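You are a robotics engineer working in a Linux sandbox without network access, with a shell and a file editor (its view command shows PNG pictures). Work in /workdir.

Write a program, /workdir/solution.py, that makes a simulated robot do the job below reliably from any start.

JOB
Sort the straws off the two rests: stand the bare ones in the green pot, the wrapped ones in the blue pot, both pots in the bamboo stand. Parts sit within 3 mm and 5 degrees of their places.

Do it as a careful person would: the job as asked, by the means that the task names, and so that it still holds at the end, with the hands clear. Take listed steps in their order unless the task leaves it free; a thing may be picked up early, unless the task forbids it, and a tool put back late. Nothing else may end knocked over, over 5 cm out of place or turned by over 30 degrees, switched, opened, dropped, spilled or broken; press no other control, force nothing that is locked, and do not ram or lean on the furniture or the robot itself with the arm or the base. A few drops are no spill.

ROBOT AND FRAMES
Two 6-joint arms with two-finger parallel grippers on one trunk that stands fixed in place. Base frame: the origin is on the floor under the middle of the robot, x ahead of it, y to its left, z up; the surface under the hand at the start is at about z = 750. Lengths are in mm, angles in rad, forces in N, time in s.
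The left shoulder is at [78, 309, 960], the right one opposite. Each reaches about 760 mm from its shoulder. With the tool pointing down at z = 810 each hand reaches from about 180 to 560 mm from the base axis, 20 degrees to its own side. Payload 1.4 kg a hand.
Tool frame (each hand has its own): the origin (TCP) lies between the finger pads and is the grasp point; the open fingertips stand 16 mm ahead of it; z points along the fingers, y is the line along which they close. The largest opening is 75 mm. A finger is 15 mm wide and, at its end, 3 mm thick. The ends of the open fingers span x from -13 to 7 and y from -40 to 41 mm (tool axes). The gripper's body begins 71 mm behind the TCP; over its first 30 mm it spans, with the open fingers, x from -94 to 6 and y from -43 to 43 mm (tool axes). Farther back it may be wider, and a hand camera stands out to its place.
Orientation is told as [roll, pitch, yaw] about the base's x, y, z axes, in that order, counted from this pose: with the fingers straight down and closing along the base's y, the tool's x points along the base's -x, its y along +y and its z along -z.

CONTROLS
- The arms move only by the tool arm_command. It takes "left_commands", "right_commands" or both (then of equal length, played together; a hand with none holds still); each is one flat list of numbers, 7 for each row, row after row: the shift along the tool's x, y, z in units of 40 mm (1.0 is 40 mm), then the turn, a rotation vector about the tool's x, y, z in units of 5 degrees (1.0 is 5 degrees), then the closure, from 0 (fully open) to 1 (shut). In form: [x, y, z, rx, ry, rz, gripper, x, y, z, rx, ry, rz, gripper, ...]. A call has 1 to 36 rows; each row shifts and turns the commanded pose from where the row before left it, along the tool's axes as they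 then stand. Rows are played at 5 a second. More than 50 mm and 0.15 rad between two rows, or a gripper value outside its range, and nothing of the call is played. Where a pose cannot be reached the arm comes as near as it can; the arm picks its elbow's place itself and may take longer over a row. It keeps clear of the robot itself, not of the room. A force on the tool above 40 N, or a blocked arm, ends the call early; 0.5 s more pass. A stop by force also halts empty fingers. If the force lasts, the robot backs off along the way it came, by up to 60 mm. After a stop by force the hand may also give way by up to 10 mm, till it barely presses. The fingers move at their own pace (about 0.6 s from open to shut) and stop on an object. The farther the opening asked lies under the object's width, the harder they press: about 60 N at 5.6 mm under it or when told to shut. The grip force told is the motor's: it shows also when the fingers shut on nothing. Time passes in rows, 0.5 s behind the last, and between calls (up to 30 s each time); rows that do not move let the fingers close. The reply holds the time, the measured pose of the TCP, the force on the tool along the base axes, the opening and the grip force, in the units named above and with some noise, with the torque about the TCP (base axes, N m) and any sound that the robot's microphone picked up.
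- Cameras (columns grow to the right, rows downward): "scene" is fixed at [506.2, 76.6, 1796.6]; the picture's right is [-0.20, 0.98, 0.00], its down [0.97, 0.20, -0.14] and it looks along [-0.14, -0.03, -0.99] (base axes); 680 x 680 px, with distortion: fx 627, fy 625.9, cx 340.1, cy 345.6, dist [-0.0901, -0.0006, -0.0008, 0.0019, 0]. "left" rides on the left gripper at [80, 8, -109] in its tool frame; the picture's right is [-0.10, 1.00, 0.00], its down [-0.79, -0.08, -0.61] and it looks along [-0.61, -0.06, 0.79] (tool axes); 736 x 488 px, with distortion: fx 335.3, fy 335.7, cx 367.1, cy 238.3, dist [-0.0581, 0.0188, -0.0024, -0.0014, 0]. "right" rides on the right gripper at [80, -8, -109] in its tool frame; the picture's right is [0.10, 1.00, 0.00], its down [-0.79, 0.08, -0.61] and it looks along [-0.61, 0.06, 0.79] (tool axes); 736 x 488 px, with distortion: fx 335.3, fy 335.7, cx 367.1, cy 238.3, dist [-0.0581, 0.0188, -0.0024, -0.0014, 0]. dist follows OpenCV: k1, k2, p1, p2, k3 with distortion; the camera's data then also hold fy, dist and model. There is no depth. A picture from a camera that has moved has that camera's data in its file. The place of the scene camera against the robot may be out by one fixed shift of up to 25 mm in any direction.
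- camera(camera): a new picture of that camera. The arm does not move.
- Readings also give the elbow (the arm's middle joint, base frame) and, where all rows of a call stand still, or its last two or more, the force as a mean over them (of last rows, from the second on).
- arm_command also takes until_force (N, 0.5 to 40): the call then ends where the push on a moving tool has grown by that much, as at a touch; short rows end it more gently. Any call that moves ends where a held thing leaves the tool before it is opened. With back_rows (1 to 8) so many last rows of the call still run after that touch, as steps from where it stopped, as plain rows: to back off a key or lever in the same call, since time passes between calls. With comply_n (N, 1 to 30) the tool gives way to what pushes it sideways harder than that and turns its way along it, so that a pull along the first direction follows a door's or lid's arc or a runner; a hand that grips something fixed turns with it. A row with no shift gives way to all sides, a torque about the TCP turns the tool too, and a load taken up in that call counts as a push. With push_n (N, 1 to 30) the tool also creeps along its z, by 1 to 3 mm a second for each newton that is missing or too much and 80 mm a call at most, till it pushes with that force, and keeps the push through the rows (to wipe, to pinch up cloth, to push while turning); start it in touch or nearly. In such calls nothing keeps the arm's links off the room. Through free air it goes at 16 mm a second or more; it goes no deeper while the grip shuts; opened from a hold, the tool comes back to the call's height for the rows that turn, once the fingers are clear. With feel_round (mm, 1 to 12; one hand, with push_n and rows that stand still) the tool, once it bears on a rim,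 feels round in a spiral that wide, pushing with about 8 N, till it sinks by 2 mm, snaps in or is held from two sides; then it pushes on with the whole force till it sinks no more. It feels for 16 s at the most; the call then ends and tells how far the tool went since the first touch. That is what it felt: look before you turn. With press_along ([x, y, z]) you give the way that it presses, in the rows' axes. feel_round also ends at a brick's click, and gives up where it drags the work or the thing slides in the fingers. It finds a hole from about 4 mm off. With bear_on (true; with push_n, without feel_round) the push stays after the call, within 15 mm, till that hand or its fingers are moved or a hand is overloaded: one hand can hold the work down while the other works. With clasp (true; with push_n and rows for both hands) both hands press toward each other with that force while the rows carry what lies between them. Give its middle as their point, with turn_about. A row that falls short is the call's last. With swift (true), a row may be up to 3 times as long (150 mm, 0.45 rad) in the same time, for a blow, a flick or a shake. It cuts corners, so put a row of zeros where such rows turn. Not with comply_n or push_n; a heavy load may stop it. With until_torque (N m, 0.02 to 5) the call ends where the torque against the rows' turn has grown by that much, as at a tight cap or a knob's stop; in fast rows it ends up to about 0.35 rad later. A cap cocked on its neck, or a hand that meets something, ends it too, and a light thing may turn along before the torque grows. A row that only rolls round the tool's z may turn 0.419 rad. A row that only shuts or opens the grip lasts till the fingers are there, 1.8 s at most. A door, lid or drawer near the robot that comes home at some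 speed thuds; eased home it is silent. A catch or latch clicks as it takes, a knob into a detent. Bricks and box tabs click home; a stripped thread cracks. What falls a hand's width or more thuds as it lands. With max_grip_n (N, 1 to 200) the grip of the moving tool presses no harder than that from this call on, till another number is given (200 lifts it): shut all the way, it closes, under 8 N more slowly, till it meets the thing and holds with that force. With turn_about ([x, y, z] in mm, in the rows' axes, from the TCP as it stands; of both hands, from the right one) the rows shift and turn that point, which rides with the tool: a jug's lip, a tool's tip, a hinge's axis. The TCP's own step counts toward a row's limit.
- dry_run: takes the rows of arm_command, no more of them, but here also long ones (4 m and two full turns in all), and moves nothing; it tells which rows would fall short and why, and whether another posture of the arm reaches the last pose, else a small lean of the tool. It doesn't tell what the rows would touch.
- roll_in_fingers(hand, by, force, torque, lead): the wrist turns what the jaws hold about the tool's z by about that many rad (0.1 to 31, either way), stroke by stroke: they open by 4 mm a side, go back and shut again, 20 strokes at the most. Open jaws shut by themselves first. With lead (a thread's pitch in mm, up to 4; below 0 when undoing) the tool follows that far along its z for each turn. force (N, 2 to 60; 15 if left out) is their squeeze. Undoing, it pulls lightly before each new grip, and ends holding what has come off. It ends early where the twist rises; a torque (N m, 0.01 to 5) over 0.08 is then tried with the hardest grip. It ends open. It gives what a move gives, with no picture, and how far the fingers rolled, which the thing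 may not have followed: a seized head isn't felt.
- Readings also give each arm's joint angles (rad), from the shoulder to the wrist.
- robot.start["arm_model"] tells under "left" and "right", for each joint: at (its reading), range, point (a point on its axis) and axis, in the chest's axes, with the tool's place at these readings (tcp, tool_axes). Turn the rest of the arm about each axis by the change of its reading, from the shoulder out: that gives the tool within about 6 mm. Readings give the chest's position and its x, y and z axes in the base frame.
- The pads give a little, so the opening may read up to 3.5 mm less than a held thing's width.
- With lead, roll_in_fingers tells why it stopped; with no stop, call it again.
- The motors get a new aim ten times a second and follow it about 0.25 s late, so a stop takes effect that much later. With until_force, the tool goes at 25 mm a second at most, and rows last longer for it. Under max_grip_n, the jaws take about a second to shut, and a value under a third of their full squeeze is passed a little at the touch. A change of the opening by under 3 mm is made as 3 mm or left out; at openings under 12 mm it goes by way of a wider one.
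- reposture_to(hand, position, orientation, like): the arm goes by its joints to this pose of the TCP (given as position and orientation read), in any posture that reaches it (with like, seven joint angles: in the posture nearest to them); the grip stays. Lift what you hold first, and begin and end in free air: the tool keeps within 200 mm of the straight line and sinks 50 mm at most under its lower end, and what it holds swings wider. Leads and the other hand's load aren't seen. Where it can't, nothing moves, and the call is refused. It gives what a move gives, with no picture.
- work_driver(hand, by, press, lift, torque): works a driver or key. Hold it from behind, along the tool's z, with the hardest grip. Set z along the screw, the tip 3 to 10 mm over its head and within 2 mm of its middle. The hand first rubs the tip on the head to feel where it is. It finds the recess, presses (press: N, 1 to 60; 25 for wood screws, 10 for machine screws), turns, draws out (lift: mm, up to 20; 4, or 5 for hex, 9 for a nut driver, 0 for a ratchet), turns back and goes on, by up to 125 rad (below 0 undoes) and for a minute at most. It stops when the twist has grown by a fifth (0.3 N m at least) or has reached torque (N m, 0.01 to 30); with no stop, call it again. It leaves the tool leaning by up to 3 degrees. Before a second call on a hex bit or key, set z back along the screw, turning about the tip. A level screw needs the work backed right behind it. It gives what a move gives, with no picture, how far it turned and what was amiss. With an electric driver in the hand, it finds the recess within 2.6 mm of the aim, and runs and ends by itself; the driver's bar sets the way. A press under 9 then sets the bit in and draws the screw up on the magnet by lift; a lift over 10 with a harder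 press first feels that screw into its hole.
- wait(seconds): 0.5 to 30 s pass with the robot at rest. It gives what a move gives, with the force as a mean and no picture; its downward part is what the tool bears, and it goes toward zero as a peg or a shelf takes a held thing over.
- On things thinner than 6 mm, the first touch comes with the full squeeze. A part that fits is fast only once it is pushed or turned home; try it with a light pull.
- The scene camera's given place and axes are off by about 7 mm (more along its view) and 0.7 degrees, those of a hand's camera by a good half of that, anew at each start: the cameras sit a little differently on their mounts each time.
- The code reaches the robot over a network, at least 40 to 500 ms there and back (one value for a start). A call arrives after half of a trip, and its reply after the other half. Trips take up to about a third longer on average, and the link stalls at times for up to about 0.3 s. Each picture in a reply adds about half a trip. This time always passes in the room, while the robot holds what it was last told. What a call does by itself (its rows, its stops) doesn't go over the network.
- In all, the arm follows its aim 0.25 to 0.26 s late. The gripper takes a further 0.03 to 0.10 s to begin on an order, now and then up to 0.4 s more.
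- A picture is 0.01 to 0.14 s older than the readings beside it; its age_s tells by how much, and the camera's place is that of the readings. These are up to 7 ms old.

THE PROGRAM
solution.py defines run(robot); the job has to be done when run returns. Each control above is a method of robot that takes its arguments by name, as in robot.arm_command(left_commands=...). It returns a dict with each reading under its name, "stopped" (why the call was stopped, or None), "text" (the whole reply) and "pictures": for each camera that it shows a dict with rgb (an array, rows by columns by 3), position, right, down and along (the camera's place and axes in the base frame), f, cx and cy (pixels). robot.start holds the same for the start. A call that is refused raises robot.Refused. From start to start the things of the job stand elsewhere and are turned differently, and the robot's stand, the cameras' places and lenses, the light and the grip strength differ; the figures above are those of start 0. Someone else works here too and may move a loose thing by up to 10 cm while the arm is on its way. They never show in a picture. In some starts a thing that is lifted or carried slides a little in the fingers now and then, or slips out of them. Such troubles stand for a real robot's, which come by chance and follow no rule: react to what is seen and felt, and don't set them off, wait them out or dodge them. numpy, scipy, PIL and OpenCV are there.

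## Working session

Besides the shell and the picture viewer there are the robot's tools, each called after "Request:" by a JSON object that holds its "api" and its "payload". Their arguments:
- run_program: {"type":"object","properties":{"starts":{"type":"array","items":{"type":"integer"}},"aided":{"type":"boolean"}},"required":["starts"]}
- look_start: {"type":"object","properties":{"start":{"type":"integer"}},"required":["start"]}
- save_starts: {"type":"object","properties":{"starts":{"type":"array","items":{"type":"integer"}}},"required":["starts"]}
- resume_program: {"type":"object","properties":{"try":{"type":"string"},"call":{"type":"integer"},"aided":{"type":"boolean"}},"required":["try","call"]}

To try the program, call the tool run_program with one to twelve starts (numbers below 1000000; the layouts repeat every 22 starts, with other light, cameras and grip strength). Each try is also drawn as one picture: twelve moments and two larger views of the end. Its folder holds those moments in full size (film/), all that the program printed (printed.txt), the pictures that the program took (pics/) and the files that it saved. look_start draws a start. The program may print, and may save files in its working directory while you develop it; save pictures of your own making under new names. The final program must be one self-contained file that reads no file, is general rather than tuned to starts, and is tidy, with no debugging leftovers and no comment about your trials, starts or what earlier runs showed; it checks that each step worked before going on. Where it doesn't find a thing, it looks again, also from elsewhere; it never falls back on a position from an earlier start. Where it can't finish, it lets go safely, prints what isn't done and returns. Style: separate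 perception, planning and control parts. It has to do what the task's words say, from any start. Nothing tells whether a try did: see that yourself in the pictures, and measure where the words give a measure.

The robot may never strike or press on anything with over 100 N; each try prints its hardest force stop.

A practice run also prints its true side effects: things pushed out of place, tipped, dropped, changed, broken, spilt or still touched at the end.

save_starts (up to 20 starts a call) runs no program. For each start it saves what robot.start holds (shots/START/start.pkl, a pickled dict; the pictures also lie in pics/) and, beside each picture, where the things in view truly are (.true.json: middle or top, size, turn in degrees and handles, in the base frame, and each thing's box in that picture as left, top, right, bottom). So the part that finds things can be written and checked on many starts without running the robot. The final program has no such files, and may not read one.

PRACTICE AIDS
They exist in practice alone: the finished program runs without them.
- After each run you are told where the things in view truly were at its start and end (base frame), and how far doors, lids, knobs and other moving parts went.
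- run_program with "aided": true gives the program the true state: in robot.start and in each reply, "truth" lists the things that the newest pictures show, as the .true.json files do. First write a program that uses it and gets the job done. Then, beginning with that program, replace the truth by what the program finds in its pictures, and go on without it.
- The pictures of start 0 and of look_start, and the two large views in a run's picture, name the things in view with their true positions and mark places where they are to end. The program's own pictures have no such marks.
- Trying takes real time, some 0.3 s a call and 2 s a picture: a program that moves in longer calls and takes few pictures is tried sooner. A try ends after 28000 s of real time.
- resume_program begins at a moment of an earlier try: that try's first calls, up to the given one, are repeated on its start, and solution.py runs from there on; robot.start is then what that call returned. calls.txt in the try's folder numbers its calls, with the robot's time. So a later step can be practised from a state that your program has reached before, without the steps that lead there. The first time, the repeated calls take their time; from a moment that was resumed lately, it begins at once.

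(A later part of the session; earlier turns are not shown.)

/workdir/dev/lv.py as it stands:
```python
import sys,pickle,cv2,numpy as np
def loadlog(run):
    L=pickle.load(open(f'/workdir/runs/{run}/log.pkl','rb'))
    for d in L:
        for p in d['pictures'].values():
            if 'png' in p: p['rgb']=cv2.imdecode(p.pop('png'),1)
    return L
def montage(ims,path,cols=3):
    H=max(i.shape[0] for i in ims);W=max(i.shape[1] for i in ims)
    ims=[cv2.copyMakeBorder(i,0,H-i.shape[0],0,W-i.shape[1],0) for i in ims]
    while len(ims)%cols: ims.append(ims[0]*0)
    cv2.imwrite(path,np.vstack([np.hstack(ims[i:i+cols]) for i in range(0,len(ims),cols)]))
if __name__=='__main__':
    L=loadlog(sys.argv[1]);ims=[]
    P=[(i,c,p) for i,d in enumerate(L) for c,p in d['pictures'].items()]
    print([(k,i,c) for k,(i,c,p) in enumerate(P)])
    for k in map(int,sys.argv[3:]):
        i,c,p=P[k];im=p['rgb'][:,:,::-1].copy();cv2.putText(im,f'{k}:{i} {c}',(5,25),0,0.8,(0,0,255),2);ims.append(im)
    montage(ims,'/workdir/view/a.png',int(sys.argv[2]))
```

```bash
cd /workdir; cat dev/src/5_control.py; cat dev/harness.py dev/lib.py dev/v.py dev/t2.py
```

```text
# ============================================================================
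# Control: moving the arms and working the grippers
# ============================================================================


class Trouble(Exception):
    """A step did not work out."""


class Arm:
    """Turns true poses into rows of arm_command, and closes the loop on the readings."""

    def __init__(self, robot, world, name):
        self.robot, self.world, self.name = robot, world, name
        self.hand, self.camera = world.hands[name], world.cameras[name]
        self.command = read_pose(robot.start, name)
        self.opening = FULL_OPENING  # as commanded

    def play(self, poses, **options):
        """Send commanded poses, one to a row; raise Trouble if the robot stops early."""
        for first in range(0, len(poses), 36):
            rows = []
            for pose in poses[first:first + 36]:
                twist = to_twist(inverse(self.command) @ pose)
                rows += [*(twist[3:] / 40), *(twist[:3] / (5 * DEG)), 1 - self.opening / FULL_OPENING]
                self.command = pose
            try:
                reply = self.robot.arm_command(**{self.name + "_commands": [float(x) for x in rows]}, **options)
                fault = reply["stopped"]
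            except self.robot.Refused as refusal:
                reply, fault = self.robot.wait(seconds=0.5), refusal
            self.world.note(reply)
            measured = read_pose(reply, self.name)
            lag = to_twist(inverse(measured) @ self.command)
            if fault or np.linalg.norm(lag[3:]) > 10 or np.linalg.norm(lag[:3]) > 3 * DEG:
                self.command = measured
            if fault:
                raise Trouble(f"the {self.name} arm stopped: {fault}")

    def _commanded(self, joints):
        return arm_frames(self.hand.side, joints)[3]

    @staticmethod
    def _shares(first, second, pace):
        """Shares of a stretch, easing in and out, with about the pace in mm to a row."""
        twist = to_twist(inverse(first) @ second)
        count = int(np.ceil(max(np.linalg.norm(twist[3:]), 330 * np.linalg.norm(twist[:3])) / pace)) + 1
        even = np.arange(1, count + 1) / count
        return (even + even * even * (3 - 2 * even)) / 2

    def travel(self, postures, pace=28.0):
        """Go through the postures, straight in joint space."""
        poses, start = [], ideal_joints(self.hand.side, self.command)
        start = self.hand.joints if start is None else start
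        for goal in postures:
            shares = self._shares(self._commanded(start), self._commanded(goal), pace)
            while True:
                stretch = [self._commanded(start + share * (goal - start)) for share in shares]
                steps = np.array([to_twist(inverse(a) @ b) for a, b in zip([self._commanded(start)] + stretch, stretch)])
                if np.linalg.norm(steps[:, 3:], axis=1).max() < 44 and np.linalg.norm(steps[:, :3], axis=1).max() < 0.135:
                    break
                shares = np.interp(np.linspace(0, len(shares), len(shares) + 4)[1:], np.arange(len(shares) + 1), np.r_[0, shares])
            poses += stretch + stretch[-1:]
            start = goal
        self.play(poses)

    def glide(self, *goals, pace=16.0, **options):
        """Move the tool in straight lines through true poses, keeping the present lead of the command."""
        lead = inverse(self._commanded(self.hand.joints)) @ self.command
        poses, start = [], self.command
        for goal in goals:
            joints = solve_joints(self.hand.side, goal, self.hand.state, margin=0.0)
            if joints is None:
                raise Trouble(f"the {self.name} arm cannot reach its goal")
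            end = self._commanded(joints) @ lead
            poses += [between(start, end, share) for share in self._shares(start, end, pace)] + [end]
            start = end
        self.play(poses, **options)

    def miss(self, goal):
        """How far the tool truly is from a pose: shift along the tool's axes and turn."""
        twist = to_twist(inverse(self.hand.pose) @ goal)
        return twist[3:], np.linalg.norm(twist[:3])

    def settle(self, goal, tolerance):
        for _ in range(4):
            offset, angle = self.miss(goal)
            if (abs(offset) < tolerance).all() and angle < 1.5 * DEG:
                break
            self.glide(goal)

    def open(self, opening):
        self.opening = opening
        self.play([self.command] * 3)

    def shut(self, opening, force):
        self.opening = opening
        self.play([self.command] * 5, max_grip_n=force)

    def holds(self, thing):
        low, high = (5.5, 10.0) if isinstance(thing, Straw) else (50.0, 73.0)
        return self.opening < low < self.hand.opening < high


import pickle,sys,traceback,time,copy
np.set_printoptions(precision=1,suppress=True,linewidth=170)
LOG=open('dev.txt','w')
def log(*a): print(*a,file=LOG,flush=True)
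class Tap:
    def __init__(s,robot):
        s.r=robot;s.start=robot.start;s.Refused=robot.Refused;s.log=[];s.truth=None;s.job=None;s.rec('start',{},robot.start)
    def rec(s,name,args,r):
        d={k:v for k,v in r.items() if k!='pictures'};d['pictures']={}
        for c,p in r.get('pictures',{}).items():
            p=dict(p);p['png']=cv2.imencode('.png',p.pop('rgb'))[1];d['pictures'][c]=p
        d['call']=name;d['args']=args;s.log.append(d)
        if s.job and r.get('pictures'): d['world']=dump(s.job.world)
        if 'truth' in r and r['pictures']: s.truth=r['truth']
        extra=[l for l in r['text'].split('\n') if not l.startswith(('left_','right_','clock','chest','truth','left joints','right joints')) and l.strip()]
        if name=='arm_command' and (extra or r['stopped']): log('   #',len(s.log)-1,r['stopped'],extra)
    def __getattr__(s,name):
        def f(**a):
            r=getattr(s.r,name)(**a);s.rec(name,a,r);return r
        return f
def dump(w):
    B=list(w.bodies)
    return dict(cov=w.covariance.copy(),bodies=[(type(b).__name__,{k:(B.index(v) if k=='parent' and v in B else [x.wrapped for x in v] if k=='straws' else copy.copy(v)) for k,v in vars(b).items() if k!='parts'}) for b in B])
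def wrap(cls,name,before=None,after=None):
    f=getattr(cls,name)
    def g(s,*a,**k):
        if before: before(s,*a,**k)
        r=f(s,*a,**k)
        if after: after(s,r,*a,**k)
        return r
    setattr(cls,name,g)
_run=run
def run(robot):
    tap=Tap(robot);N=lambda:len(tap.log)-1
    def near(b,T=None):
        T=T or tap.truth
        if not T: return ''
        c=apply(b.pose,[0,0,74.2]) if isinstance(b,Pot) else b.place
        k='paper pot' if isinstance(b,Pot) else 'sleeved' if b.wrapped else 'bare'
        t=min([x for x in T if k in x['name']],key=lambda x:np.linalg.norm(x['centre']-c),default=None)
        return '' if t is None else 'true-est %s tilt %d/%.1f'%(t['centre']-c,min(t['tilt'],180-t['tilt']),np.arccos(min(1,abs(b.axis[2])))/DEG)
    def looked(s,v,name,*needed):
        sh=v.shares;held=[t for t in s.world.things() if isinstance(t.parent,Hand)]
        show=[t for t in sh if t in needed or t in held or sh[t]<FOUND]
        log(' ',N(),name,' '.join('%s%s=%.2f'%('*'*(t in held),t.name.replace(' ','_'),sh[t]) for t in show),*[('lean %.1f '%(footward(t.state)[1]/DEG) if isinstance(t,Straw) else '')+near(t) for t in held+[t for t in needed if isinstance(t,(Pot,Straw))]])
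    wrap(Job,'__init__',after=lambda s,r,*a:setattr(tap,'job',s))
    wrap(Crew,'look',after=looked)
    wrap(Job,'sort',before=lambda s,m,p:log('SORT',N(),m.hand.name,m.straw.name,'drop',m.drop,'relay'*bool(m.berth),'t=%.0f'%time.process_time()))
    wrap(Arm,'shut',after=lambda s,r,*a:log('  shut',N(),s.hand.opening,tap.log[-1][s.name+'_finger_force']))
    wrap(Job,'move_pot',before=lambda s,m:log('POT',N(),m.pot.name,m.hand.name,m.place),after=lambda s,r,m:log('  placed',apply(m.pot.pose,[0,0,74.2])-[0,0,74.2]-min([m.place] if m.place[2]<754 else s.world.all(Stand)[0].holes(),key=lambda h:np.linalg.norm(h-m.place))))
    wrap(Crew,'take_stock',before=lambda s:log('STOCK',N()),after=lambda s,r:log('  stock',len(s.world.all(Straw)),s.lost))
    wrap(Crew,'confirm',after=lambda s,r,st,v:log('  stray',N(),st.name,st.place,r,near(st)))
    wrap(Crew,'find',after=lambda s,r,t,v:log('  found',t.name,t.place))
    wrap(Job,'recover',before=lambda s:log('RECOVER',N()))
    _T=Trouble.__init__
    Trouble.__init__=lambda s,m:(_T(s,m),log('TROUBLE',N(),m))[0]
    sc=stray_candidates
    def sc2(*a):
        r=list(sc(*a));log('  cands',a[3],[('%.1f'%x,t.place[:2].round()) for x,t in r]);return r
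    globals()['stray_candidates']=sc2
    if 'inject' in globals(): inject(tap)
    try: _run(tap)
    except Exception: log(traceback.format_exc());print(traceback.format_exc()[-600:])
    finally:
        log('cpu %.0f calls %d'%(time.process_time(),N()));pickle.dump(tap.log,open('log.pkl','wb'))
import sys,glob,pickle,json,time
sys.path.insert(0,'/workdir/dev')
for f in sorted(glob.glob('/workdir/dev/src/*.py')): exec(compile(open(f).read(),f,'exec'))
np.set_printoptions(precision=2,suppress=True,linewidth=170)
from lv import montage,loadlog
def load(s): return pickle.load(open(f'/workdir/shots/{s}/start.pkl','rb'))
from trk import truth
def draw(world,view,bodies=None):
    im=np.clip(view.lens['rgb'],0,255).astype(np.uint8)[:,:,::-1].copy()
    o=Outline(world,view,bodies or world.things());d,f=world._nearest_edges(view,o,np.full(len(o.pixels),3.))
    for p,g in zip(o.pixels,f&(abs(d)<1.3)): cv2.circle(im,tuple((p*8).astype(int)),9,(0,255,0) if g else (0,0,255),-1,cv2.LINE_AA,3)
    return im
STANDS={0:(445,20),4:(395,-80),5:(495,-30),6:(495,-130),9:(445,-30),10:(495,-80),11:(495,-30),13:(495,-30),16:(445,20),17:(445,-130),21:(445,-30)}
RESTS={7:[(412,225,-90)],10:[(562,-325,-95)],11:[(565,-270,-95)],12:[(410,190,-90)],18:[(490,190,-90)],19:[(385,180,-90)],20:[(480,150,-90)]}
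def trueworld(s):
    d=load(s);w=World(d);tr=truth(s%22)
    for h in w.hands.values(): h.joints=solve_joints(h.side,tool_pose([200,h.side*540,1000],h.side*60*DEG,10*DEG),NO_ERROR)
    if 'stand' not in tr: tr['stand']=('stand',np.r_[STANDS[s%22],-np.pi/2],None)
    for x,y,a in RESTS.get(s%22,[]): tr['restL' if y>0 else 'restR']=('rest',np.array([x,y,a*DEG]),None)
    for k,(kind,p,ex) in tr.items():
        T=shift(p[0],p[1],TABLE)@turn('z',p[2])
        b=w.add({'stand':Stand,'rest':Rest}.get(kind,Pot)(k,T),ON_TABLE)
        if kind=='rest':
            for u,c in zip(Rest.NOTCHES,'bwbbwb' if k=='restL' else 'wbwbbw'): w.add(Straw(c=='w',shift(u,0,Rest.STRAW_HEIGHT)@turn('x',np.pi/2),b),ON_TABLE)
        if kind in('green','blue'): b.colour=GREEN if kind=='green' else BLUE
    return w
def undump(d):
    w=World.__new__(World);w.covariance=d['cov'].copy();w.random=np.random.default_rng(0);w.bodies=[]
    for k,v in d['bodies']:
        b=Straw(v['wrapped'],None) if k=='Straw' else globals()[k].__new__(globals()[k]);vars(b).update(v);w.bodies.append(b)
    for b in w.bodies:
        if isinstance(b.parent,int): b.parent=w.bodies[b.parent]
        if isinstance(b,Pot): b.straws=[Straw(x,None) for x in b.straws]
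    w.hands={b.name:b for b in w.bodies if isinstance(b,Hand)}
    w.cameras={b.name.split()[0]:b for b in w.bodies if type(b) is Body}
    return w
def at(L,i):
    w=undump(L[i]['world']);c,p=next(iter(L[i]['pictures'].items()));return w,View(p,w.cameras[c])
from lib import *
run=sys.argv[1];L=loadlog(run);ims=[];sc=float(sys.argv[3])
for i in map(int,sys.argv[4:]):
    while not L[i]['pictures']: i+=1
    for c,p in L[i]['pictures'].items():
        im=p['rgb'][:,:,::-1].copy();cv2.putText(im,f'{i} {c}',(5,25),0,0.8,(0,0,255),2);ims.append(cv2.resize(im,None,fx=sc,fy=sc,interpolation=cv2.INTER_AREA))
montage(ims,'/workdir/view/a.png',int(sys.argv[2]))
from lib import *
for s in map(int,sys.argv[1:]):
    t0=time.time();w=trueworld(s);P={p.name:p for p in w.all(Pot)};out=[];HH=list(w.hands.values())
    for _ in range(3):
        far=sorted([p for p in P.values() if max(stretch(h,p.place) for h in HH)>EASY_STRETCH],key=lambda p:-p.place[0])
        if not far: break
        pl=plan_staging(w,far) or plan_staging(w,[p for p in P.values() if p not in far]+far)
        if pl is None: out.append('NOSTAGE');break
        out.append('STAGE %s%s%s%.0f'%(pl.pot.name,pl.place[:2].astype(int),pl.hand.name[0],pl.cost));pl.pot.state=shift(*pl.place)
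    for wr in(False,True):
        pot=P['blue' if wr else 'green']
        S=[st for st in w.all(Straw) if st.wrapped==wr]
        def drop(st):
            c=plan_straw(w,st,pot,HH);return 999 if c is None else c[2].drop
        for st in sorted(S,key=drop):
            d=drop(st);tag=''
            if d>EASY_DROP:
                r=plan_relay(w,st,pot,d)
                if r: st.parent=r[2][0];st.state=inverse(st.parent.pose)@r[2][1];tag='R'
            c=plan_straw(w,st,pot,HH)
            if c is None: out.append('--');continue
            h,g,r=c;pot.straws.append(st);held=inverse(g)@st.pose
            out.append('%s%s%d/%d'%(tag,h.name[0],round(footward(held)[1]/DEG),r.drop))
            w.remove(st)
    t1=time.time();H=dict(zip((P['green'],P['blue']),w.all(Stand)[0].holes()))
    while H:
        p=plan_seating(w,H)
        if p is None: out.append('NOSEAT');break
        out.append('%s:%s%.0f@%.0f'%(p.pot.name[0],p.hand.name[0],p.cost,np.arccos(-p.hold[2,2])/DEG));p.pot.state=shift(*H.pop(p.pot))
    print(s,' '.join(out),'%.0f+%.0fs'%(t1-t0,time.time()-t1),flush=True)
```

```bash
cd /workdir; cat dev/src/6_task.py
```

```text
class Crew:
    """Both arms and the cameras: pictures, moves through free air, and taking stock of the things."""

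    def __init__(self, robot):
        self.robot, self.world = robot, World(robot.start)
        self.arms = {hand: Arm(robot, self.world, name) for name, hand in self.world.hands.items()}
        self.start_view = View(robot.start["pictures"]["scene"], self.world.cameras["scene"])
        self.start_mask = arm_mask(self.world, self.start_view)
        self.tidy_view = None  # the table as it was at first
        self.lost = {False: 0, True: 0}  # bare and wrapped straws whose place is not known

    def view(self, name):
        return View(self.robot.camera(camera=name)["pictures"][name], self.world.cameras[name])

    def look(self, name, *needed):
        """Fit the estimate to a new picture. Raise Trouble if a thing turns out to have gone from its place."""
        view = self.view(name)
        view.shares = self.world.observe(view)
        doubtful = [thing for thing, share in view.shares.items() if share < FOUND and not isinstance(thing.parent, Hand)
                    and (thing in needed or not isinstance(thing, Straw))]
        second = view.shares if name == "scene" or not doubtful else self.world.observe(self.view("scene"))
        for thing in doubtful:
            if second.get(thing, thing not in needed) < FOUND:
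                raise Trouble(f"the {thing.name} is not where it was")
        return view

    def room(self, arm, *later):
        """The room of an arm as it is now, and with the other arm in some later poses."""
        other, thing = self.world.other(arm.hand), self.world.held(arm.hand)
        postures = [other.joints] + [solve_joints(other.side, pose, other.state, margin=0.0) for pose in later]
        return Room(self.world, arm.hand, max(arm.hand.opening, arm.opening),
                    NO_LOAD if thing is None else load_cloud(thing, thing.state),
                    other_postures=[joints for joints in postures if joints is not None])

    def move(self, arm, pose):
        self.assume(arm, solve_joints(arm.hand.side, pose, arm.hand.state, margin=0.0))

    def assume(self, arm, posture):
        route = None if posture is None else self.room(arm).route(posture)
        if route is None:
            raise Trouble(f"the {arm.name} arm has no free way")
        arm.travel(route)

    def park(self, arm):
        side = arm.hand.side
        posture = ideal_joints(side, tool_pose([250, side * 560, 1020], side * 55 * DEG, 10 * DEG))
        if abs(posture - arm.hand.joints).max() > 0.1:
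            self.assume(arm, posture)

    def watch(self, worker, target, *poses):
        """Set the other arm where it sees the target and is out of the way of the worker's poses."""
        arm = self.arms[self.world.other(worker.hand)]
        arm.opening = FULL_OPENING
        posture = next(viewpoints(self.room(arm, *poses), arm.camera, target, (45, 35, 55), (440, 500, 570),
                                  (25, 40, 10, 55)), None)
        if posture is None:
            self.park(arm)
        elif abs(posture - arm.hand.joints).max() > 0.1:
            self.assume(arm, posture)
        return arm

    def visit(self, arm, target, pitches, distances, swings=(0, 20, -20, 40, -40)):
        """A view of the target by the arm's camera, or None if there is no place for it."""
        posture = next(viewpoints(self.room(arm), arm.camera, target, pitches, distances, swings), None)
        if posture is None:
            return None
        self.assume(arm, posture)
        return self.view(arm.name)

    def tour(self):
        """Views of the table from both hands, each of which goes back to its parking place."""
        for arm in self.arms.values():
            for x, y in ((450, 330), (450, 60), (650, 60), (650, 330)):
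                view = self.visit(arm, np.array([x, arm.hand.side * y, TABLE]), (10, 25, 40), (360, 420))
                if view is not None:
                    yield view
            self.park(arm)

    def calibrate(self):
        """Measure each hand camera's mount by its fingers, which stay sharp in a mean of pictures from several poses."""
        for arm in self.arms.values():
            pictures, side = [self.view(arm.name).lens], arm.hand.side
            for y, z, heading, pitch in ((330, 1040, 0, 35), (480, 1060, 30, 60)):
                self.move(arm, tool_pose([380, side * y, z], side * heading * DEG, pitch * DEG))
                pictures.append(self.view(arm.name).lens)
            self.park(arm)
            pictures.append(self.view(arm.name).lens)
            mean = dict(pictures[0], rgb=np.mean([picture["rgb"] for picture in pictures], axis=0))
            fingers = self.world.add(Fingers("fingers", np.eye(4), arm.hand), np.zeros(6))
            self.world.observe(View(mean, arm.camera), [fingers])
            self.world.remove(fingers)

    def find(self, thing, scene):
        """Seek a stand, a rest or a pot near its last place, on the whole table, and then with the hands' cameras."""
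        areas = [WORK_AREA]
        if thing in self.world.bodies:
            areas.insert(0, [(value - 130, value + 130) for value in thing.place[:2]])
        if not (any(locate(self.world, scene, thing, area) for area in areas)
                or any(locate(self.world, view, thing) for view in self.tour())):
            raise Trouble(f"the {thing.name} cannot be found")

    def survey(self):
        """Find all things, tell the pots by their colour, and learn the errors of both arms on the way."""
        world, scene = self.world, self.view("scene")
        if self.tidy_view is None:
            rgb = np.where(self.start_mask[..., None], scene.lens["rgb"], self.start_view.lens["rgb"])
            self.tidy_view = View(dict(scene.lens, rgb=rgb), scene.camera)
        for kind, name, count in ((Stand, "stand", 1), (Rest, "rest", 2)):
            while len(world.all(kind)) < count:
                self.find(kind(name, None), scene)
        while sum(pot.colour is not None or not pot.tried for pot in world.all(Pot)) < 2:
            self.find(Pot("pot", None), scene)
        self.list_straws(scene)
        for arm in self.arms.values():
            rest = min(world.all(Rest), key=lambda rest: stretch(arm.hand, rest.place))
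            stand, pots = world.all(Stand)[0], np.mean([pot.place for pot in world.all(Pot)[-2:]], axis=0) + 60 * UP
            for target, pitches, distances in ((rest.place, (5, 15, 25), (330, 380)), (stand.place, (10, 20), (330, 380)),
                                               (pots, (40,), (400, 450)), (stand.place, (45,), (380, 420))):
                view = self.visit(arm, target, pitches, distances)
                if view is not None:
                    name_pots(world, view, world.observe(view))
            self.park(arm)
        for pot in world.all(Pot):
            pot.tried = True
        if not {GREEN, BLUE} <= {pot.colour for pot in world.all(Pot)}:
            raise Trouble("the green and the blue pot are not both in sight")

    def list_straws(self, view):
        """Bring the straws on the rests in line with what the view shows in each notch."""
        world = self.world
        for rest in world.all(Rest):
            for notch, content in zip(rest.NOTCHES, notch_contents(world, view, rest)):
                known = [straw for straw in world.all(Straw) if straw.parent is rest and abs(straw.state[0, 3] - notch) < 10]
                if content is None or known and known[0].name.startswith(content):
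                    continue
                for straw in known:
                    self.lose(straw)
                if content != "empty":
                    self.enter(world.add(Straw(content == "wrapped", rest.notch_pose(notch), rest), IN_NOTCH))
        shares = world.observe(view)
        for straw in world.all(Straw):
            if not isinstance(straw.parent, Hand) and shares.get(straw, 1) < FOUND:
                self.lose(straw)

    def lose(self, straw):
        self.world.remove(straw)
        self.lost[straw.wrapped] += 1

    def enter(self, straw):
        self.lost[straw.wrapped] = max(self.lost[straw.wrapped] - 1, 0)

    def take_stock(self):
        """Park the arms, find whatever has moved, and seek the straws that are not in a notch or a pot."""
        world = self.world
        for arm in sorted(self.arms.values(), key=lambda arm: arm.hand.place[2]):
            self.park(arm)
        scene = self.view("scene")
        standing = [thing for thing in world.all((Stand, Rest, Pot)) if not isinstance(thing.parent, Hand)]
        shares = world.observe(scene, standing)
        for thing in standing:
            if shares.get(thing, 0) < 0.6:
                for straw in [straw for straw in world.all(Straw) if straw.parent is thing]:
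                    self.lose(straw)
                self.find(thing, scene)
        self.list_straws(scene)
        for wrapped in (False, True):
            self.seek_strays(scene, wrapped)
            if self.lost[wrapped]:
                for view in self.tour():
                    world.observe(view)
                    self.list_straws(view)
                    self.seek_strays(view, wrapped)
                    if not self.lost[wrapped]:
                        break

    def seek_strays(self, view, wrapped):
        for score, straw in stray_candidates(self.world, view, self.tidy_view, wrapped):
            if score < (STRAY_HINT if self.lost[wrapped] else STRAY_PLAIN):
                break
            self.world.put(straw, straw.state, spread((5, 5, 2), (3, 3, 9)), source=view.camera)
            if self.confirm(straw, view):
                self.enter(straw)
            else:
                self.world.remove(straw)

    def confirm(self, straw, view):
        """Look at a stray straw from two sides, to learn how it lies and whether it is one at all."""
        arm = self.arms[nearest_first(self.arms, straw.place)[0]]
        self.park(self.arms[self.world.other(arm.hand)])
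        shares = []
        for way in (1, -1):
            view = self.visit(arm, straw.place, (10, 25, 40), (270, 330, 400), way * np.array([35, 20, 5]))
            if view is not None:
                shares.append(self.world.observe(view).get(straw, 0))
                fit_lengthwise(self.world, view, straw)
        self.park(arm)
        return bool(shares) and np.mean(shares) > FOUND


# ============================================================================
# The task
# ============================================================================


class Job(Crew):
    """The steps of the job. Each checks its result, and can be begun anew after a trouble."""

    def __init__(self, robot):
        super().__init__(robot)
        self.busy = None  # the hand that last handled a straw

    def pot_for(self, wrapped):
        return next(pot for pot in self.world.all(Pot) if pot.colour == (BLUE if wrapped else GREEN))

    def fill(self, wrapped):
        """Stand all straws of one kind in their pot."""
        world, pot = self.world, self.pot_for(wrapped)
        for arm in self.arms.values():
            if isinstance(world.held(arm.hand), Straw):
                self.deliver(arm, world.held(arm.hand))
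        self.arrange()
        for _ in range(40):
            straws = [straw for straw in world.all(Straw) if straw.wrapped == wrapped]
            if not straws:
                self.take_stock()
                if not any(straw.wrapped == wrapped for straw in world.all(Straw)):
                    return
                continue
            move = choose_straw(world, straws, pot, self.busy)
            if move is None:
                self.make_way(straws[0], pot)
            else:
                self.sort(move, pot)

    def arrange(self):
        """Bring pots that have straws to take within easy reach of both arms."""
        world = self.world
        pots = sorted((self.pot_for(wrapped) for wrapped in (False, True)), key=lambda pot: -pot.place[0])
        for _ in range(3):
            far = [pot for pot in pots if max(stretch(hand, pot.place) for hand in self.arms) > EASY_STRETCH
                   and any(self.pot_for(straw.wrapped) is pot for straw in world.all(Straw))]
            move = far and (plan_staging(world, far) or plan_staging(world, [pot for pot in pots if pot not in far] + far))
            if not move:
                return
            self.move_pot(move)

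    def make_way(self, straw, pot):
        """Move the pot that is in the way of a straw, or else the one that cannot be reached with it."""
        near = [other for other in self.world.all(Pot) if other.colour and straw.distance(other.place[None])[0] < 150]
        move = next(filter(None, (plan_staging(self.world, [other]) for other in near + [pot])), None)
        if move is not None:
            self.move_pot(move)
        raise Trouble(f"a {straw.name} was out of reach")

    def sort(self, move, pot):
        world, straw, arm = self.world, move.straw, self.arms[move.hand]
        self.busy, arm.opening = arm.hand, STRAW_OPENING
        self.watch(arm, pot.place + 90 * UP, straw_view(move.grasp), move.goal)
        self.move(arm, straw_view(move.grasp))
        fit_lengthwise(world, self.look(arm.name, straw, straw.parent), straw)
        move = plan_straw(world, straw, pot, [arm.hand], 5)
        if move is None:
            raise Trouble(f"a {straw.name} cannot be grasped")
        self.take_straw(arm, straw, move.grasp)
        if move.berth is None:
            self.deliver(arm, straw)
        else:
            self.lay(arm, straw, [move.berth] + berths(world, arm.hand, straw))

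    def take_straw(self, arm, straw, grasp):
        self.move(arm, above(grasp, 30))
        arm.glide(above(grasp, 17), pace=10)
        arm.settle(above(grasp, 17), (3, 1, 3))
        arm.glide(grasp, pace=8)
        arm.settle(grasp, (2.5, 1.5, 1.5))
        arm.shut(5.0, 8)
        if not arm.holds(straw):
            raise Trouble(f"the grasp of a {straw.name} failed")
        self.world.put(straw, arm.hand.pose @ pinched(inverse(arm.hand.pose) @ straw.pose), IN_FINGERS, arm.hand)
        arm.glide(above(grasp, 12), above(grasp, 60), pace=14)
        self.check_grip(arm, straw)

    def check_grip(self, arm, thing):
        if not arm.holds(thing):
            raise Trouble(f"the {thing.name} slipped out of the {arm.name} hand")

    def deliver(self, arm, straw):
        """Stand a held straw in its pot; lay it back in a notch if that cannot be done."""
        world, pot = self.world, self.pot_for(straw.wrapped)
        for attempt in range(4):
            way = plan_insertion(world, arm.hand, straw, straw.state, pot, 0)
            if way is None:
                self.lay(arm, straw, berths(world, arm.hand, straw))
                raise Trouble(f"the {pot.name} is out of reach")
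            offset, angle = arm.miss(way.clear)
            if attempt and np.linalg.norm(offset) < 30 and angle < 10 * DEG:
                break
            observer = self.watch(arm, pot.place + 90 * UP, way.clear, way.release)
            self.move(arm, way.clear)
            self.check_grip(arm, straw)
            world.loosen(straw, SLIP_OF_STRAW)
            self.look(arm.name)
            fit_lengthwise(world, self.look(observer.name, pot), straw)
        arm.glide(way.mouth, way.release, pace=18)
        self.check_grip(arm, straw)
        arm.open(STRAW_OPENING)
        world.remove(straw)
        pot.straws.append(straw)
        world.loosen(pot, NUDGE)
        arm.glide(way.away)

    def lay(self, arm, straw, options):
        """Lay a held straw in the first of the berths that the arm can reach with it."""
        room = Room(self.world, arm.hand, STRAW_OPENING)
        for rest, target in options:
            pose = laying(room, straw.state, target)
            if pose is not None:
                local = inverse(rest.pose) @ target
                self.move(arm, above(pose, 30))
                self.world.loosen(straw, SLIP_OF_STRAW)
                self.look(arm.name, rest)
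                pose = laying(room, straw.state, rest.pose @ local)
            if pose is not None:
                arm.settle(above(pose, 12), (2, 1, 3))
                arm.glide(raised(pose, 1), pace=8)
                self.check_grip(arm, straw)
                arm.open(STRAW_OPENING)
                self.world.put(straw, rest.pose @ local, IN_NOTCH, rest)
                arm.glide(above(pose, 12), above(pose, 45))
                return
        raise Trouble(f"there is no notch for the {straw.name}")

    def seats(self):
        return dict(zip((self.pot_for(False), self.pot_for(True)), self.world.all(Stand)[0].holes()))

    def seat(self):
        """Stand both pots in the holes; one that sits too near its hole's wall is set a second time."""
        for _ in range(6):
            places = {pot: hole for pot, hole in self.seats().items() if not sits(pot, hole, 2.0 if pot.sets < 2 else 2.9)}
            if not places:
                return
            move = plan_seating(self.world, places)
            if move is None:
                raise Trouble("no hand can bring a pot to the stand")
            self.move_pot(move)
            move.pot.sets += 1

    def move_pot(self, move):
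        arm, pot, origin = self.arms[move.hand], move.pot, move.pot.place.copy()
        arm.opening = FULL_OPENING
        observer = self.watch(arm, move.place + 50 * UP, move.hold, move.goal, *pot_approach(move.goal))
        self.take_pot(arm, pot, move.hold)
        try:
            self.bring_pot(arm, observer, pot, move.place)
        except Trouble:
            if pot.parent is arm.hand and arm.holds(pot):
                self.bring_pot(arm, observer, pot, origin)
            raise

    def take_pot(self, arm, pot, hold):
        world, relative = self.world, shift(*-pot.place) @ hold
        self.move(arm, pot_approach(hold)[0])
        self.look(arm.name, pot)
        arm.glide(*pot_approach(shift(*pot.place) @ relative)[1:])
        self.look(arm.name, pot)
        hold = shift(*pot.place) @ relative
        arm.settle(backed_off(hold, POT_STANDOFF), (2, 0.8, 2))
        arm.glide(backed_off(hold, 28), pace=8)
        arm.settle(backed_off(hold, 28), (2, 0.8, 2))
        arm.glide(hold, pace=8)
        arm.settle(hold, (2.5, 1.5, 2.5))
        arm.shut(0.0, 4)
        if not arm.holds(pot):
            raise Trouble(f"the grasp of the {pot.name} failed")
        world.put(pot, arm.hand.pose @ cradled(inverse(arm.hand.pose) @ pot.pose), IN_FINGERS, arm.hand)
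        pot.squeeze = arm.hand.opening / (2 * pot.radius(POT_GRIP_HEIGHT))

    def bring_pot(self, arm, observer, pot, place):
        """Carry a held pot low to the place, centre it over a hole by sight, set it down and draw back."""
        world, stand = self.world, self.world.all(Stand)[0]
        lifted = raised(arm.hand.pose, max(TABLE + POT_LIFT - pot.place[2], 0))
        arm.glide(lifted, pace=8)
        arm.settle(lifted, 3)
        self.check_grip(arm, pot)
        carry = plan_carry(world, arm.hand, pot, pot.state, lifted, place, 2)
        if carry is None:
            raise Trouble(f"there is no way for the {pot.name}")
        arm.glide(*carry[1], pace=12)
        world.loosen(pot, SLIP_OF_POT)
        in_stand, heading = place[2] > TABLE + 4, bearing(carry[2][:3, 2])
        for height in (27, 9, -1) if in_stand else (9, -1):
            self.check_grip(arm, pot)
            self.look(arm.name)
            self.look(observer.name, stand)
            if in_stand:
                place = min(stand.holes(), key=lambda hole: np.linalg.norm(hole - place))
            hold = pot_hold(pot.state, place, heading)
            arm.settle(raised(hold, pot.place[2] - place[2]), (1.2, 0.7, 1.2))
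            arm.glide(raised(hold, height), pace=6)
            world.loosen(pot, SLIP_OF_POT / 4)
        arm.open(FULL_OPENING)
        self.set_free(pot)
        arm.glide(*pot_approach(arm.hand.pose)[:0:-1], pace=10)
        self.look(arm.name, pot)
        self.look(observer.name, pot)
        self.move(arm, pot_approach(hold)[0])

    def set_free(self, pot):
        self.world.put(pot, pot.pose, spread((1.5, 1.5, 0), (2, 2, 2)), source=self.world.all(Stand)[0])
        pot.squeeze = 1.0

    def recover(self):
        """Note what has left the hands, draw them out from among the things, and take stock."""
        world = self.world
        for hand, arm in self.arms.items():
            thing = world.held(hand)
            if isinstance(thing, Straw) and not arm.holds(thing):
                self.lose(thing)
            elif isinstance(thing, Pot):
                self.set_free(thing)
            if world.held(hand) is None and arm.opening < STRAW_OPENING:
                arm.open(FULL_OPENING if hand.opening > STRAW_OPENING or isinstance(thing, Pot) else STRAW_OPENING)
            if hand.place[2] < TABLE + 60:
                arm.glide(raised(hand.pose, 12), above(hand.pose, 50), pace=10)
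            elif any(pot.distance(hand.place[None])[0] < 10 for pot in world.all(Pot)):
                arm.glide(*pot_approach(hand.pose)[:0:-1], pace=10)
        self.take_stock()

    def persist(self, step, *arguments):
        """Try a step until it works; tell whether it did."""
        for attempt in range(ATTEMPTS):
            try:
                if attempt:
                    self.recover()
                step(*arguments)
                return True
            except Trouble as trouble:
                print("Trouble:", trouble)
        return False

    def faults(self):
        """What is not done, in words."""
        faults = [f"a {straw.name} is not in its pot" for straw in self.world.all(Straw)]
        faults += [f"{count} {Straw(wrapped, None).name}(s) not found" for wrapped, count in self.lost.items() if count]
        return faults + [f"the {pot.name} is not in the stand" for pot, hole in self.seats().items() if not sits(pot, hole, 3)]


ATTEMPTS = 8


def run(robot):
    job = Job(robot)
    job.persist(job.calibrate)
    if not job.persist(job.survey):
        print("Not done: the things of the job were not all found.")
        return
    for _ in range(2):
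        job.persist(job.fill, False)
        job.persist(job.fill, True)
        job.persist(job.seat)
        job.persist(job.take_stock)
        faults = job.faults()
        if not faults:
            break
    print("Not done: " + "; ".join(faults) + "." if faults else "Done.")
```

```bash
cd /workdir/runs/008_start1; ls; cat printed.txt | head -50; grep -v "hardest press\|stops so far" dev.txt | cut -c1-260 | sed -n 1,200p
```

```text
calls.txt
dev.txt
film
film.png
log.pkl
pics
printed.txt
solution.py
Trouble: the left arm stopped: stopped in row 3 (left hand): the arm was blocked (forearm on something outside); the commanded pose is now the measured one
Trouble: a bare straw was out of reach
Trouble: a bare straw was out of reach
Trouble: a bare straw was out of reach
Trouble: a bare straw was out of reach
Trouble: a bare straw was out of reach
Trouble: the bare straw is not where it was
Trouble: the bare straw is not where it was
Trouble: the bare straw is not where it was
Trouble: the blue pot is not where it was
Trouble: the blue pot cannot be found
Trouble: the blue pot cannot be found
Trouble: the blue pot cannot be found
Trouble: the blue pot cannot be found
Trouble: the blue pot cannot be found
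Trouble: the blue pot cannot be found
Trouble: the blue pot cannot be found
Trouble: the blue pot cannot be found
Trouble: the blue pot cannot be found
Trouble: the blue pot cannot be found
Trouble: the blue pot cannot be found
Trouble: the blue pot cannot be found
Trouble: the blue pot cannot be found
Trouble: the blue pot cannot be found
Trouble: the blue pot cannot be found
Not done: a bare straw is not in its pot; a bare straw is not in its pot; the blue pot is not in the stand.
  found stand [468.  -38.6 750. ]
  found rest [ 505.9 -359.5  750. ]
  found rest [436.1 202.  750. ]
  found pot [698.5 -67.3 750. ]
  found pot [644.2  61.9 750. ]
SORT 33 left bare straw drop 38  t=11
  36 left rest=1.00 bare_straw=1.00 lean -21.6 true-est [-7.9  5.3 -0.6] tilt 90/90.0
  shut 40 6.5 8.7
  43 left *bare_straw=0.85 lean -3.1 true-est [-7.5  9.5 24.4] tilt 0/3.4
  44 right green_pot=1.00 lean -0.1 true-est [-5.1  7.5 24.9] tilt 0/0.4 true-est [-5.5  8.3 -0.2] tilt 0/0.0
SORT 47 left bare straw drop 38  t=12
  49 left rest=1.00 bare_straw=1.00 lean -2.0 true-est [-16.1   5.5  -0.8] tilt 90/90.0
  shut 53 6.5 8.9
  56 left *bare_straw=0.95 lean -1.4 true-est [-6.1  9.4 16. ] tilt 0/1.1
  57 right green_pot=0.99 *bare_straw=0.90 lean -0.1 true-est [-5.   8.5 16.2] tilt 0/0.2 true-est [-5.6  8.5 -0.2] tilt 0/0.0
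SORT 60 left bare straw drop 38  t=13
  62 left rest=1.00 bare_straw=1.00 lean 9.6 true-est [-1.7  5.6 -0.8] tilt 90/90.0
  shut 66 5.9 23.1
  69 left *bare_straw=0.91 lean -2.0 true-est [-5.8  9.6 30.6] tilt 0/1.2
  70 right green_pot=1.00 *bare_straw=0.70 lean -1.2 true-est [-5.1  9.  30.7] tilt 0/0.4 true-est [-5.7  8.5 -0.2] tilt 0/0.0
SORT 73 left bare straw drop 38  t=14
  75 left rest=1.00 bare_straw=1.00 lean -16.7 true-est [-12.5   5.7   0.1] tilt 90/90.0
  shut 80 6.2 12.2
  83 left *bare_straw=0.95 lean -1.2 true-est [-6.5  9.  20.9] tilt 1/0.4
  84 right green_pot=0.95 *bare_straw=0.90 lean 0.0 true-est [-5.5  8.2 21.1] tilt 1/0.9 true-est [-5.9  8.6 -0.2] tilt 0/0.0
SORT 87 right bare straw drop 38  t=15
  90 right rest=1.00 bare_straw=1.00 lean -1.4 true-est [-9.7  4.3 -0.7] tilt 90/90.0
  shut 94 6.5 8.0
  97 right *bare_straw=0.90 lean -0.6 true-est [-5.4  6.3 18.1] tilt 6/5.9
  98 left green_pot=0.92 bare_straw=0.38 *bare_straw=1.00 lean 0.2 true-est [-2.6  7.4 17.9] tilt 6/6.8 true-est [-5.9  8.8 -0.2] tilt 0/0.0
SORT 101 right bare straw drop 38  t=16
  103 right rest=1.00 bare_straw=1.00 lean -11.8 true-est [-0.1  7.6 -0.6] tilt 90/90.0
  shut 107 6.5 8.6
  110 right *bare_straw=0.85 lean 1.5 true-est [-2.5  7.6 28.9] tilt 7/7.4
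  111 left green_pot=0.92 bare_straw=0.38 *bare_straw=0.83 lean 2.0 true-est [-1.2  8.1 28.8] tilt 7/7.9 true-est [-5.5  9.  -0.2] tilt 0/0.0
  113 right *bare_straw=0.81 lean 1.3 true-est [-6.3  7.4 -4.4] tilt 6/6.0
  114 left green_pot=0.92 bare_straw=0.44 *bare_straw=0.93 lean 1.7 true-est [-5.3  7.8 -4.5] tilt 6/6.3 true-est [-5.4  8.9 -0.2] tilt 0/0.0
SORT 117 right bare straw drop 44  t=18
  119 right rest=0.64 bare_straw=1.00 lean -9.4 true-est [-8.5  4.9 -0.7] tilt 90/90.0
  shut 127 6.5 11.3
  130 right *bare_straw=0.80 lean 5.7 true-est [-5.1  8.9 22.1] tilt 6/7.0
  131 left green_pot=0.84 *bare_straw=0.92 lean 5.6 true-est [-4.1  9.4 22. ] tilt 6/6.9 true-est [-5.3  8.9 -0.2] tilt 0/0.0
STOCK 134
  cands False [('8.7', array([434., 172.])), ('8.0', array([ 510., -378.])), ('7.3', array([410., 266.]))]
  stray 142 bare straw [524.  172.1 759.9] False true-est [ 176.  -223.1   91.1] tilt 17/90.0
  stray 147 bare straw [ 509.5 -376.7  752. ] False true-est [173.5 297.7  98. ] tilt 18/85.8
  stray 152 bare straw [410.2 260.8 780.7] False true-est [ 289.8 -311.8   70.3] tilt 17/89.4
  cands True [('4.4', array([504., 216.])), ('3.3', array([454., 214.])), ('2.7', array([ 572., -350.]))]
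  stock 5 {False: 0, True: 0}
SORT 152 right wrapped straw drop 44  t=29
  155 right rest=1.00 wrapped_straw=1.00 lean -30.2 true-est [ 4.2  8.2 -0.3] tilt 90/90.0
  shut 159 6.5 39.4
  162 right *wrapped_straw=0.73 lean 14.9 true-est [ 0.3  9.8 -2.9] tilt 3/5.4
  163 left blue_pot=1.00 *wrapped_straw=0.80 lean 11.1 true-est [-3.8  6.9 -3.2] tilt 3/1.6 true-est [-7.3  7.8 -0.2] tilt 0/0.0
SORT 166 right wrapped straw drop 50  t=30
  168 right rest=1.00 wrapped_straw=1.00 lean -21.7 true-est [ 1.1  7.6 -0.3] tilt 90/90.0
  shut 172 6.5 39.9
  175 right *wrapped_straw=0.95 lean 16.8 true-est [ 0.9 13.1  0.1] tilt 7/12.4
  176 left blue_pot=0.97 lean 10.6 true-est [-5.7  8.3  0. ] tilt 7/6.1 true-est [-7.1  7.7 -0.2] tilt 0/0.0
SORT 179 right wrapped straw drop 62  t=31
  181 right rest=0.66 wrapped_straw=0.97 lean -62.0 true-est [ 5.3  7.8 -0.3] tilt 90/89.9
  shut 185 6.5 42.0
  188 right *wrapped_straw=0.43 lean 20.1 true-est [-5.6  6.   0. ] tilt 1/0.4
  189 left blue_pot=0.96 *wrapped_straw=0.80 lean 20.3 true-est [-5.2  6.3  0. ] tilt 1/0.6 true-est [-7.   7.5 -0.2] tilt 0/0.0
SORT 192 left wrapped straw drop 38  t=32
  195 left rest=1.00 wrapped_straw=1.00 lean 43.6 true-est [-3.1  5.6 -0.3] tilt 90/90.0
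  shut 200 6.5 22.9
  203 left *wrapped_straw=0.95 lean 4.8 true-est [ 0.8  5.  -2.3] tilt 7/11.6
  204 right blue_pot=0.90 lean -0.9 true-est [-5.7  8.1 -2.2] tilt 7/5.8 true-est [-7.2  7.9 -0.2] tilt 0/0.0
SORT 207 left wrapped straw drop 38  t=33
  209 left rest=1.00 wrapped_straw=1.00 lean 36.3 true-est [-9.1  5.8 -0.4] tilt 90/90.0
   # 211 None ['the left forearm leant on something, up to 8 N']
   # 212 None ['the left forearm leant on something, up to 15 N']
   # 213 None ['the left forearm leant on something, up to 17 N']
   # 214 None ['the left forearm leant on something, up to 20 N']
   # 215 None ['the left forearm leant on something, up to 22 N']
   # 216 None ['the left forearm leant on something, up to 29 N']
TROUBLE 219 the left arm stopped: stopped in row 3 (left hand): the arm was blocked (forearm on something outside); the commanded pose is now the measured one
RECOVER 219
STOCK 220
  cands False [('8.7', array([434., 172.])), ('7.0', array([ 560., -334.])), ('7.0', array([364., 218.]))]
  stray 228 bare straw [523.9 171.9 759.9] False true-est [ 176.1 -222.9   91.1] tilt 17/90.0
  stray 233 bare straw [ 559.7 -345.3  745.6] False true-est [123.3 266.3 104.4] tilt 18/87.8
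  cands True [('6.1', array([504., 216.])), ('5.2', array([ 568., -330.])), ('4.3', array([ 410., -354.]))]
  stock 1 {False: 0, True: 0}
SORT 233 left wrapped straw drop 38  t=41
  236 left rest=1.00 wrapped_straw=1.00 lean 35.5 true-est [-7.8  5.6 -0.4] tilt 90/90.0
  shut 240 7.0 7.9
  243 left *wrapped_straw=0.95 lean 4.5 true-est [ 0.3  6.  -4.1] tilt 7/11.0
  244 right blue_pot=0.88 lean -0.2 true-est [-4.9  8.8 -4. ] tilt 7/6.3 true-est [-6.1  6.9 -0.2] tilt 0/0.0
STOCK 247
  cands False [('7.9', array([494., 194.])), ('7.6', array([364., 224.])), ('7.0', array([ 560., -334.]))]
  stray 255 bare straw [494. 206. 760.] False true-est [ 206. -257.   91.] tilt 17/90.0
  stray 260 bare straw [361.4 202.9 748.5] False true-est [ 338.6 -253.9  102.5] tilt 17/86.9
  cands True [('6.8', array([504., 210.])), ('5.2', array([ 566., -322.])), ('4.5', array([454., 200.]))]
  stock 0 {False: 0, True: 0}
POT 260 green pot right [449.8 -98.6 758. ]
  263 right green_pot=1.00 true-est [-5.2  8.3 -0.2] tilt 0/0.0
  265 right green_pot=1.00 true-est [-5.2  8.3 -0.2] tilt 0/0.0
  shut 269 62.9 4.2
  273 right *green_pot=1.00 true-est [-6.9  2.6  0.5] tilt 1/0.8
  274 left stand=1.00 *green_pot=0.75 true-est [-5.2  4.5 -0.9] tilt 1/0.9
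  280 right *green_pot=1.00 true-est [-6.1  3.9 -1.1] tilt 1/0.2
  281 left stand=1.00 *green_pot=0.75 true-est [-5.3  4.7 -1. ] tilt 1/0.3
  285 right *green_pot=0.94 true-est [-5.9  3.3 -1.5] tilt 1/0.4
  286 left stand=1.00 *green_pot=0.60 true-est [-5.3  3.9 -1.1] tilt 1/0.3
  291 right green_pot=1.00 true-est [-4.9  6.2 -0.5] tilt 0/0.3
  292 left green_pot=0.84 true-est [-4.9  6.1 -0.4] tilt 0/0.1
  placed [-1.4 -1.5  0.2]
POT 293 green pot right [449.4 -98.6 758. ]
  295 right green_pot=1.00 true-est [-4.9  6.1 -0.4] tilt 0/0.1
  297 right green_pot=1.00 true-est [-4.9  6.  -0.5] tilt 0/0.1
  shut 304 65.1 3.8
  308 right *green_pot=0.94 true-est [-6.6  2.9 -4.8] tilt 1/0.9
  309 left stand=1.00 *green_pot=0.42 true-est [-6.6  2.9 -5.8] tilt 1/0.9
  313 right *green_pot=1.00 true-est [-6.9  1.4 -1. ] tilt 0/0.4
  314 left stand=1.00 *green_pot=0.50 true-est [-6.   2.5 -1.3] tilt 0/0.9
  317 right *green_pot=1.00 true-est [-7.1  2.4 -2.3] tilt 1/0.6
  318 left stand=1.00 *green_pot=0.37 true-est [-7.1  2.3 -2.3] tilt 1/0.6
  326 right green_pot=1.00 true-est [-5.   6.5 -0.5] tilt 0/0.2
  327 left green_pot=0.81 true-est [-4.8  6.5 -0.6] tilt 0/0.2
  placed [-0.4  1.1  0.4]
POT 328 blue pot left [450.3  26.2 758. ]
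  331 left blue_pot=1.00 true-est [-5.3  7.  -0.2] tilt 0/0.0
  333 left blue_pot=0.90 true-est [-5.3  7.  -0.2] tilt 0/0.0
  shut 336 65.1 2.7
  340 left *blue_pot=0.65 true-est [-6.7  9.4  1.6] tilt 2/2.0
  341 right stand=0.91 *blue_pot=0.82 true-est [-5.8  6.8 -0.2] tilt 2/1.6
  344 left *blue_pot=0.50 true-est [-6.4  5.9  1. ] tilt 0/0.4
  345 right stand=0.91 *blue_pot=0.91 true-est [-6.3  5.3  0.1] tilt 0/0.2
  347 left *blue_pot=0.53 true-est [-5.9  5.9 -0.3] tilt 0/0.1
  348 right stand=0.91 *blue_pot=0.97 true-est [-5.8  5.4 -0.5] tilt 0/0.1
  352 left blue_pot=0.97 true-est [-4.7  5.  -0.2] tilt 0/0.2
  353 right blue_pot=0.98 true-est [-5.   5.6 -0.3] tilt 0/0.2
  placed [-1.1  0.2  0.1]
STOCK 354
  cands False [('8.2', array([576., 164.])), ('7.9', array([494., 220.])), ('7.1', array([ 558., -328.]))]
  stray 362 bare straw [639.8 161.5 754.7] True true-est [-176.8 -246.5  103.3] tilt 19/87.0
  stray 367 bare straw [493.2 205.9 752.2] False true-est [ -30.2 -290.9  105.8] tilt 19/87.1
  stray 372 bare straw [ 560.5 -344.9  753.6] False true-est [-112.5  231.9  104.4] tilt 18/87.6
  cands True [('6.4', array([504., 206.])), ('5.1', array([ 568., -332.])), ('4.2', array([620., 144.]))]
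  stock 1 {False: 0, True: 0}
POT 372 blue pot left [593.7  12.  750. ]
  375 left blue_pot=1.00 true-est [-5.1  5.6 -0.3] tilt 0/0.3
  377 left blue_pot=0.83 true-est [-5.   5.6 -0.3] tilt 0/0.3
  shut 383 65.1 2.9
  386 left *blue_pot=0.53 true-est [-5.6 10.5 -2. ] tilt 0/5.6
  387 right stand=0.97 *blue_pot=0.38 true-est [-5.5 10.5 -2. ] tilt 0/5.6
  390 left *blue_pot=0.56 true-est [-5.2 12.7 -0.9] tilt 6/0.9
  391 right stand=0.97 *blue_pot=0.35 true-est [-5.2 12.7 -0.9] tilt 6/0.9
  395 left blue_pot=0.78 true-est [-5.2  7.7 -2. ] tilt 0/3.5
  396 right blue_pot=0.97 true-est [-5.2  7.5 -0.7] tilt 0/1.2
  placed [-2.5 14.5  0.5]
TROUBLE 397 a bare straw was out of reach
RECOVER 397
STOCK 397
  cands False [('7.9', array([362., 206.])), ('7.8', array([494., 214.])), ('7.1', array([ 558., -326.]))]
  stray 405 bare straw [361.9 205.1 760. ] False true-est [ 101.1 -290.1   98. ] tilt 19/90.0
  stray 410 bare straw [494.1 206.9 760. ] False true-est [ -31.1 -291.9   98. ] tilt 19/90.0
  stray 415 bare straw [ 560.3 -344.9  750.2] False true-est [-112.3  231.9  107.8] tilt 18/88.4
  cands True [('5.7', array([504., 186.])), ('5.0', array([ 566., -322.])), ('4.8', array([452., 182.]))]
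  stock 1 {False: 0, True: 0}
POT 415 blue pot left [593.8   0.  750. ]
  418 left blue_pot=1.00 true-est [-5.4  6.9 -0.3] tilt 0/0.2
  420 left blue_pot=0.92 true-est [-5.4  6.9 -0.3] tilt 0/0.2
  shut 424 62.1 4.4
  428 left *blue_pot=0.53 true-est [-5.1 12.7  1.8] tilt 0/4.7
  429 right stand=0.96 *blue_pot=0.45 true-est [-4.4  9.9  0.4] tilt 0/5.3
  433 left *blue_pot=0.53 true-est [-5.2  9.2  2.4] tilt 6/0.6
  434 right stand=0.96 *blue_pot=0.33 true-est [-5.2  9.2  1.4] tilt 6/0.6
  438 left blue_pot=0.78 true-est [-4.9  7.6 -1.7] tilt 0/3.1
  439 right blue_pot=1.00 true-est [-4.9  7.  -0.6] tilt 0/0.9
  placed [-1.8 11.   0.4]
TROUBLE 440 a bare straw was out of reach
RECOVER 440
STOCK 440
  cands False [('8.3', array([494., 220.])), ('7.9', array([362., 206.])), ('7.1', array([ 558., -326.]))]
  stray 448 bare straw [494.4 204.  759.4] False true-est [ -31.4 -289.    98.6] tilt 19/86.4
  stray 453 bare straw [362.  205.1 760. ] False true-est [ 101.  -290.1   98. ] tilt 19/90.0
  stray 458 bare straw [ 560.8 -343.8  753.6] False true-est [-112.8  230.8  104.4] tilt 18/87.5
  cands True [('6.4', array([502., 236.])), ('5.3', array([ 568., -330.])), ('4.9', array([452., 182.]))]
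  stock 1 {False: 0, True: 0}
POT 458 blue pot left [617.9  12.  750. ]
  461 left blue_pot=1.00 true-est [-5.2  6.3 -0.3] tilt 0/0.2
  463 left blue_pot=0.94 true-est [-5.1  6.3 -0.2] tilt 0/0.2
  shut 467 65.1 3.1
  471 left *blue_pot=0.53 true-est [-6.7 10.4  1.3] tilt 0/2.0
  472 right stand=0.95 *blue_pot=0.82 true-est [-6.   8.1  0.6] tilt 0/2.8
  476 left *blue_pot=0.65 true-est [-6.3  9.5 -0.3] tilt 3/0.4
  477 right stand=0.95 *blue_pot=0.61 true-est [-5.8  8.2 -0.8] tilt 3/0.6
  482 left blue_pot=0.97 true-est [-4.6  5.7 -0.8] tilt 0/0.4
  483 right blue_pot=1.00 true-est [-4.8  6.3 -0.5] tilt 0/0.3
  placed [-2.1  2.7  0.3]
TROUBLE 484 a bare straw was out of reach
RECOVER 484
STOCK 484
  cands False [('8.3', array([494., 220.])), ('7.8', array([362., 206.])), ('7.1', array([ 558., -322.]))]
  stray 492 bare straw [494.8 208.  761.3] False true-est [ -31.8 -293.    96.7] tilt 19/89.1
  stray 497 bare straw [361.9 205.  760. ] False true-est [ 101.1 -290.    98. ] tilt 19/90.0
  stray 502 bare straw [ 561.  -343.8  750.2] False true-est [-113.   230.8  107.8] tilt 18/87.9
```

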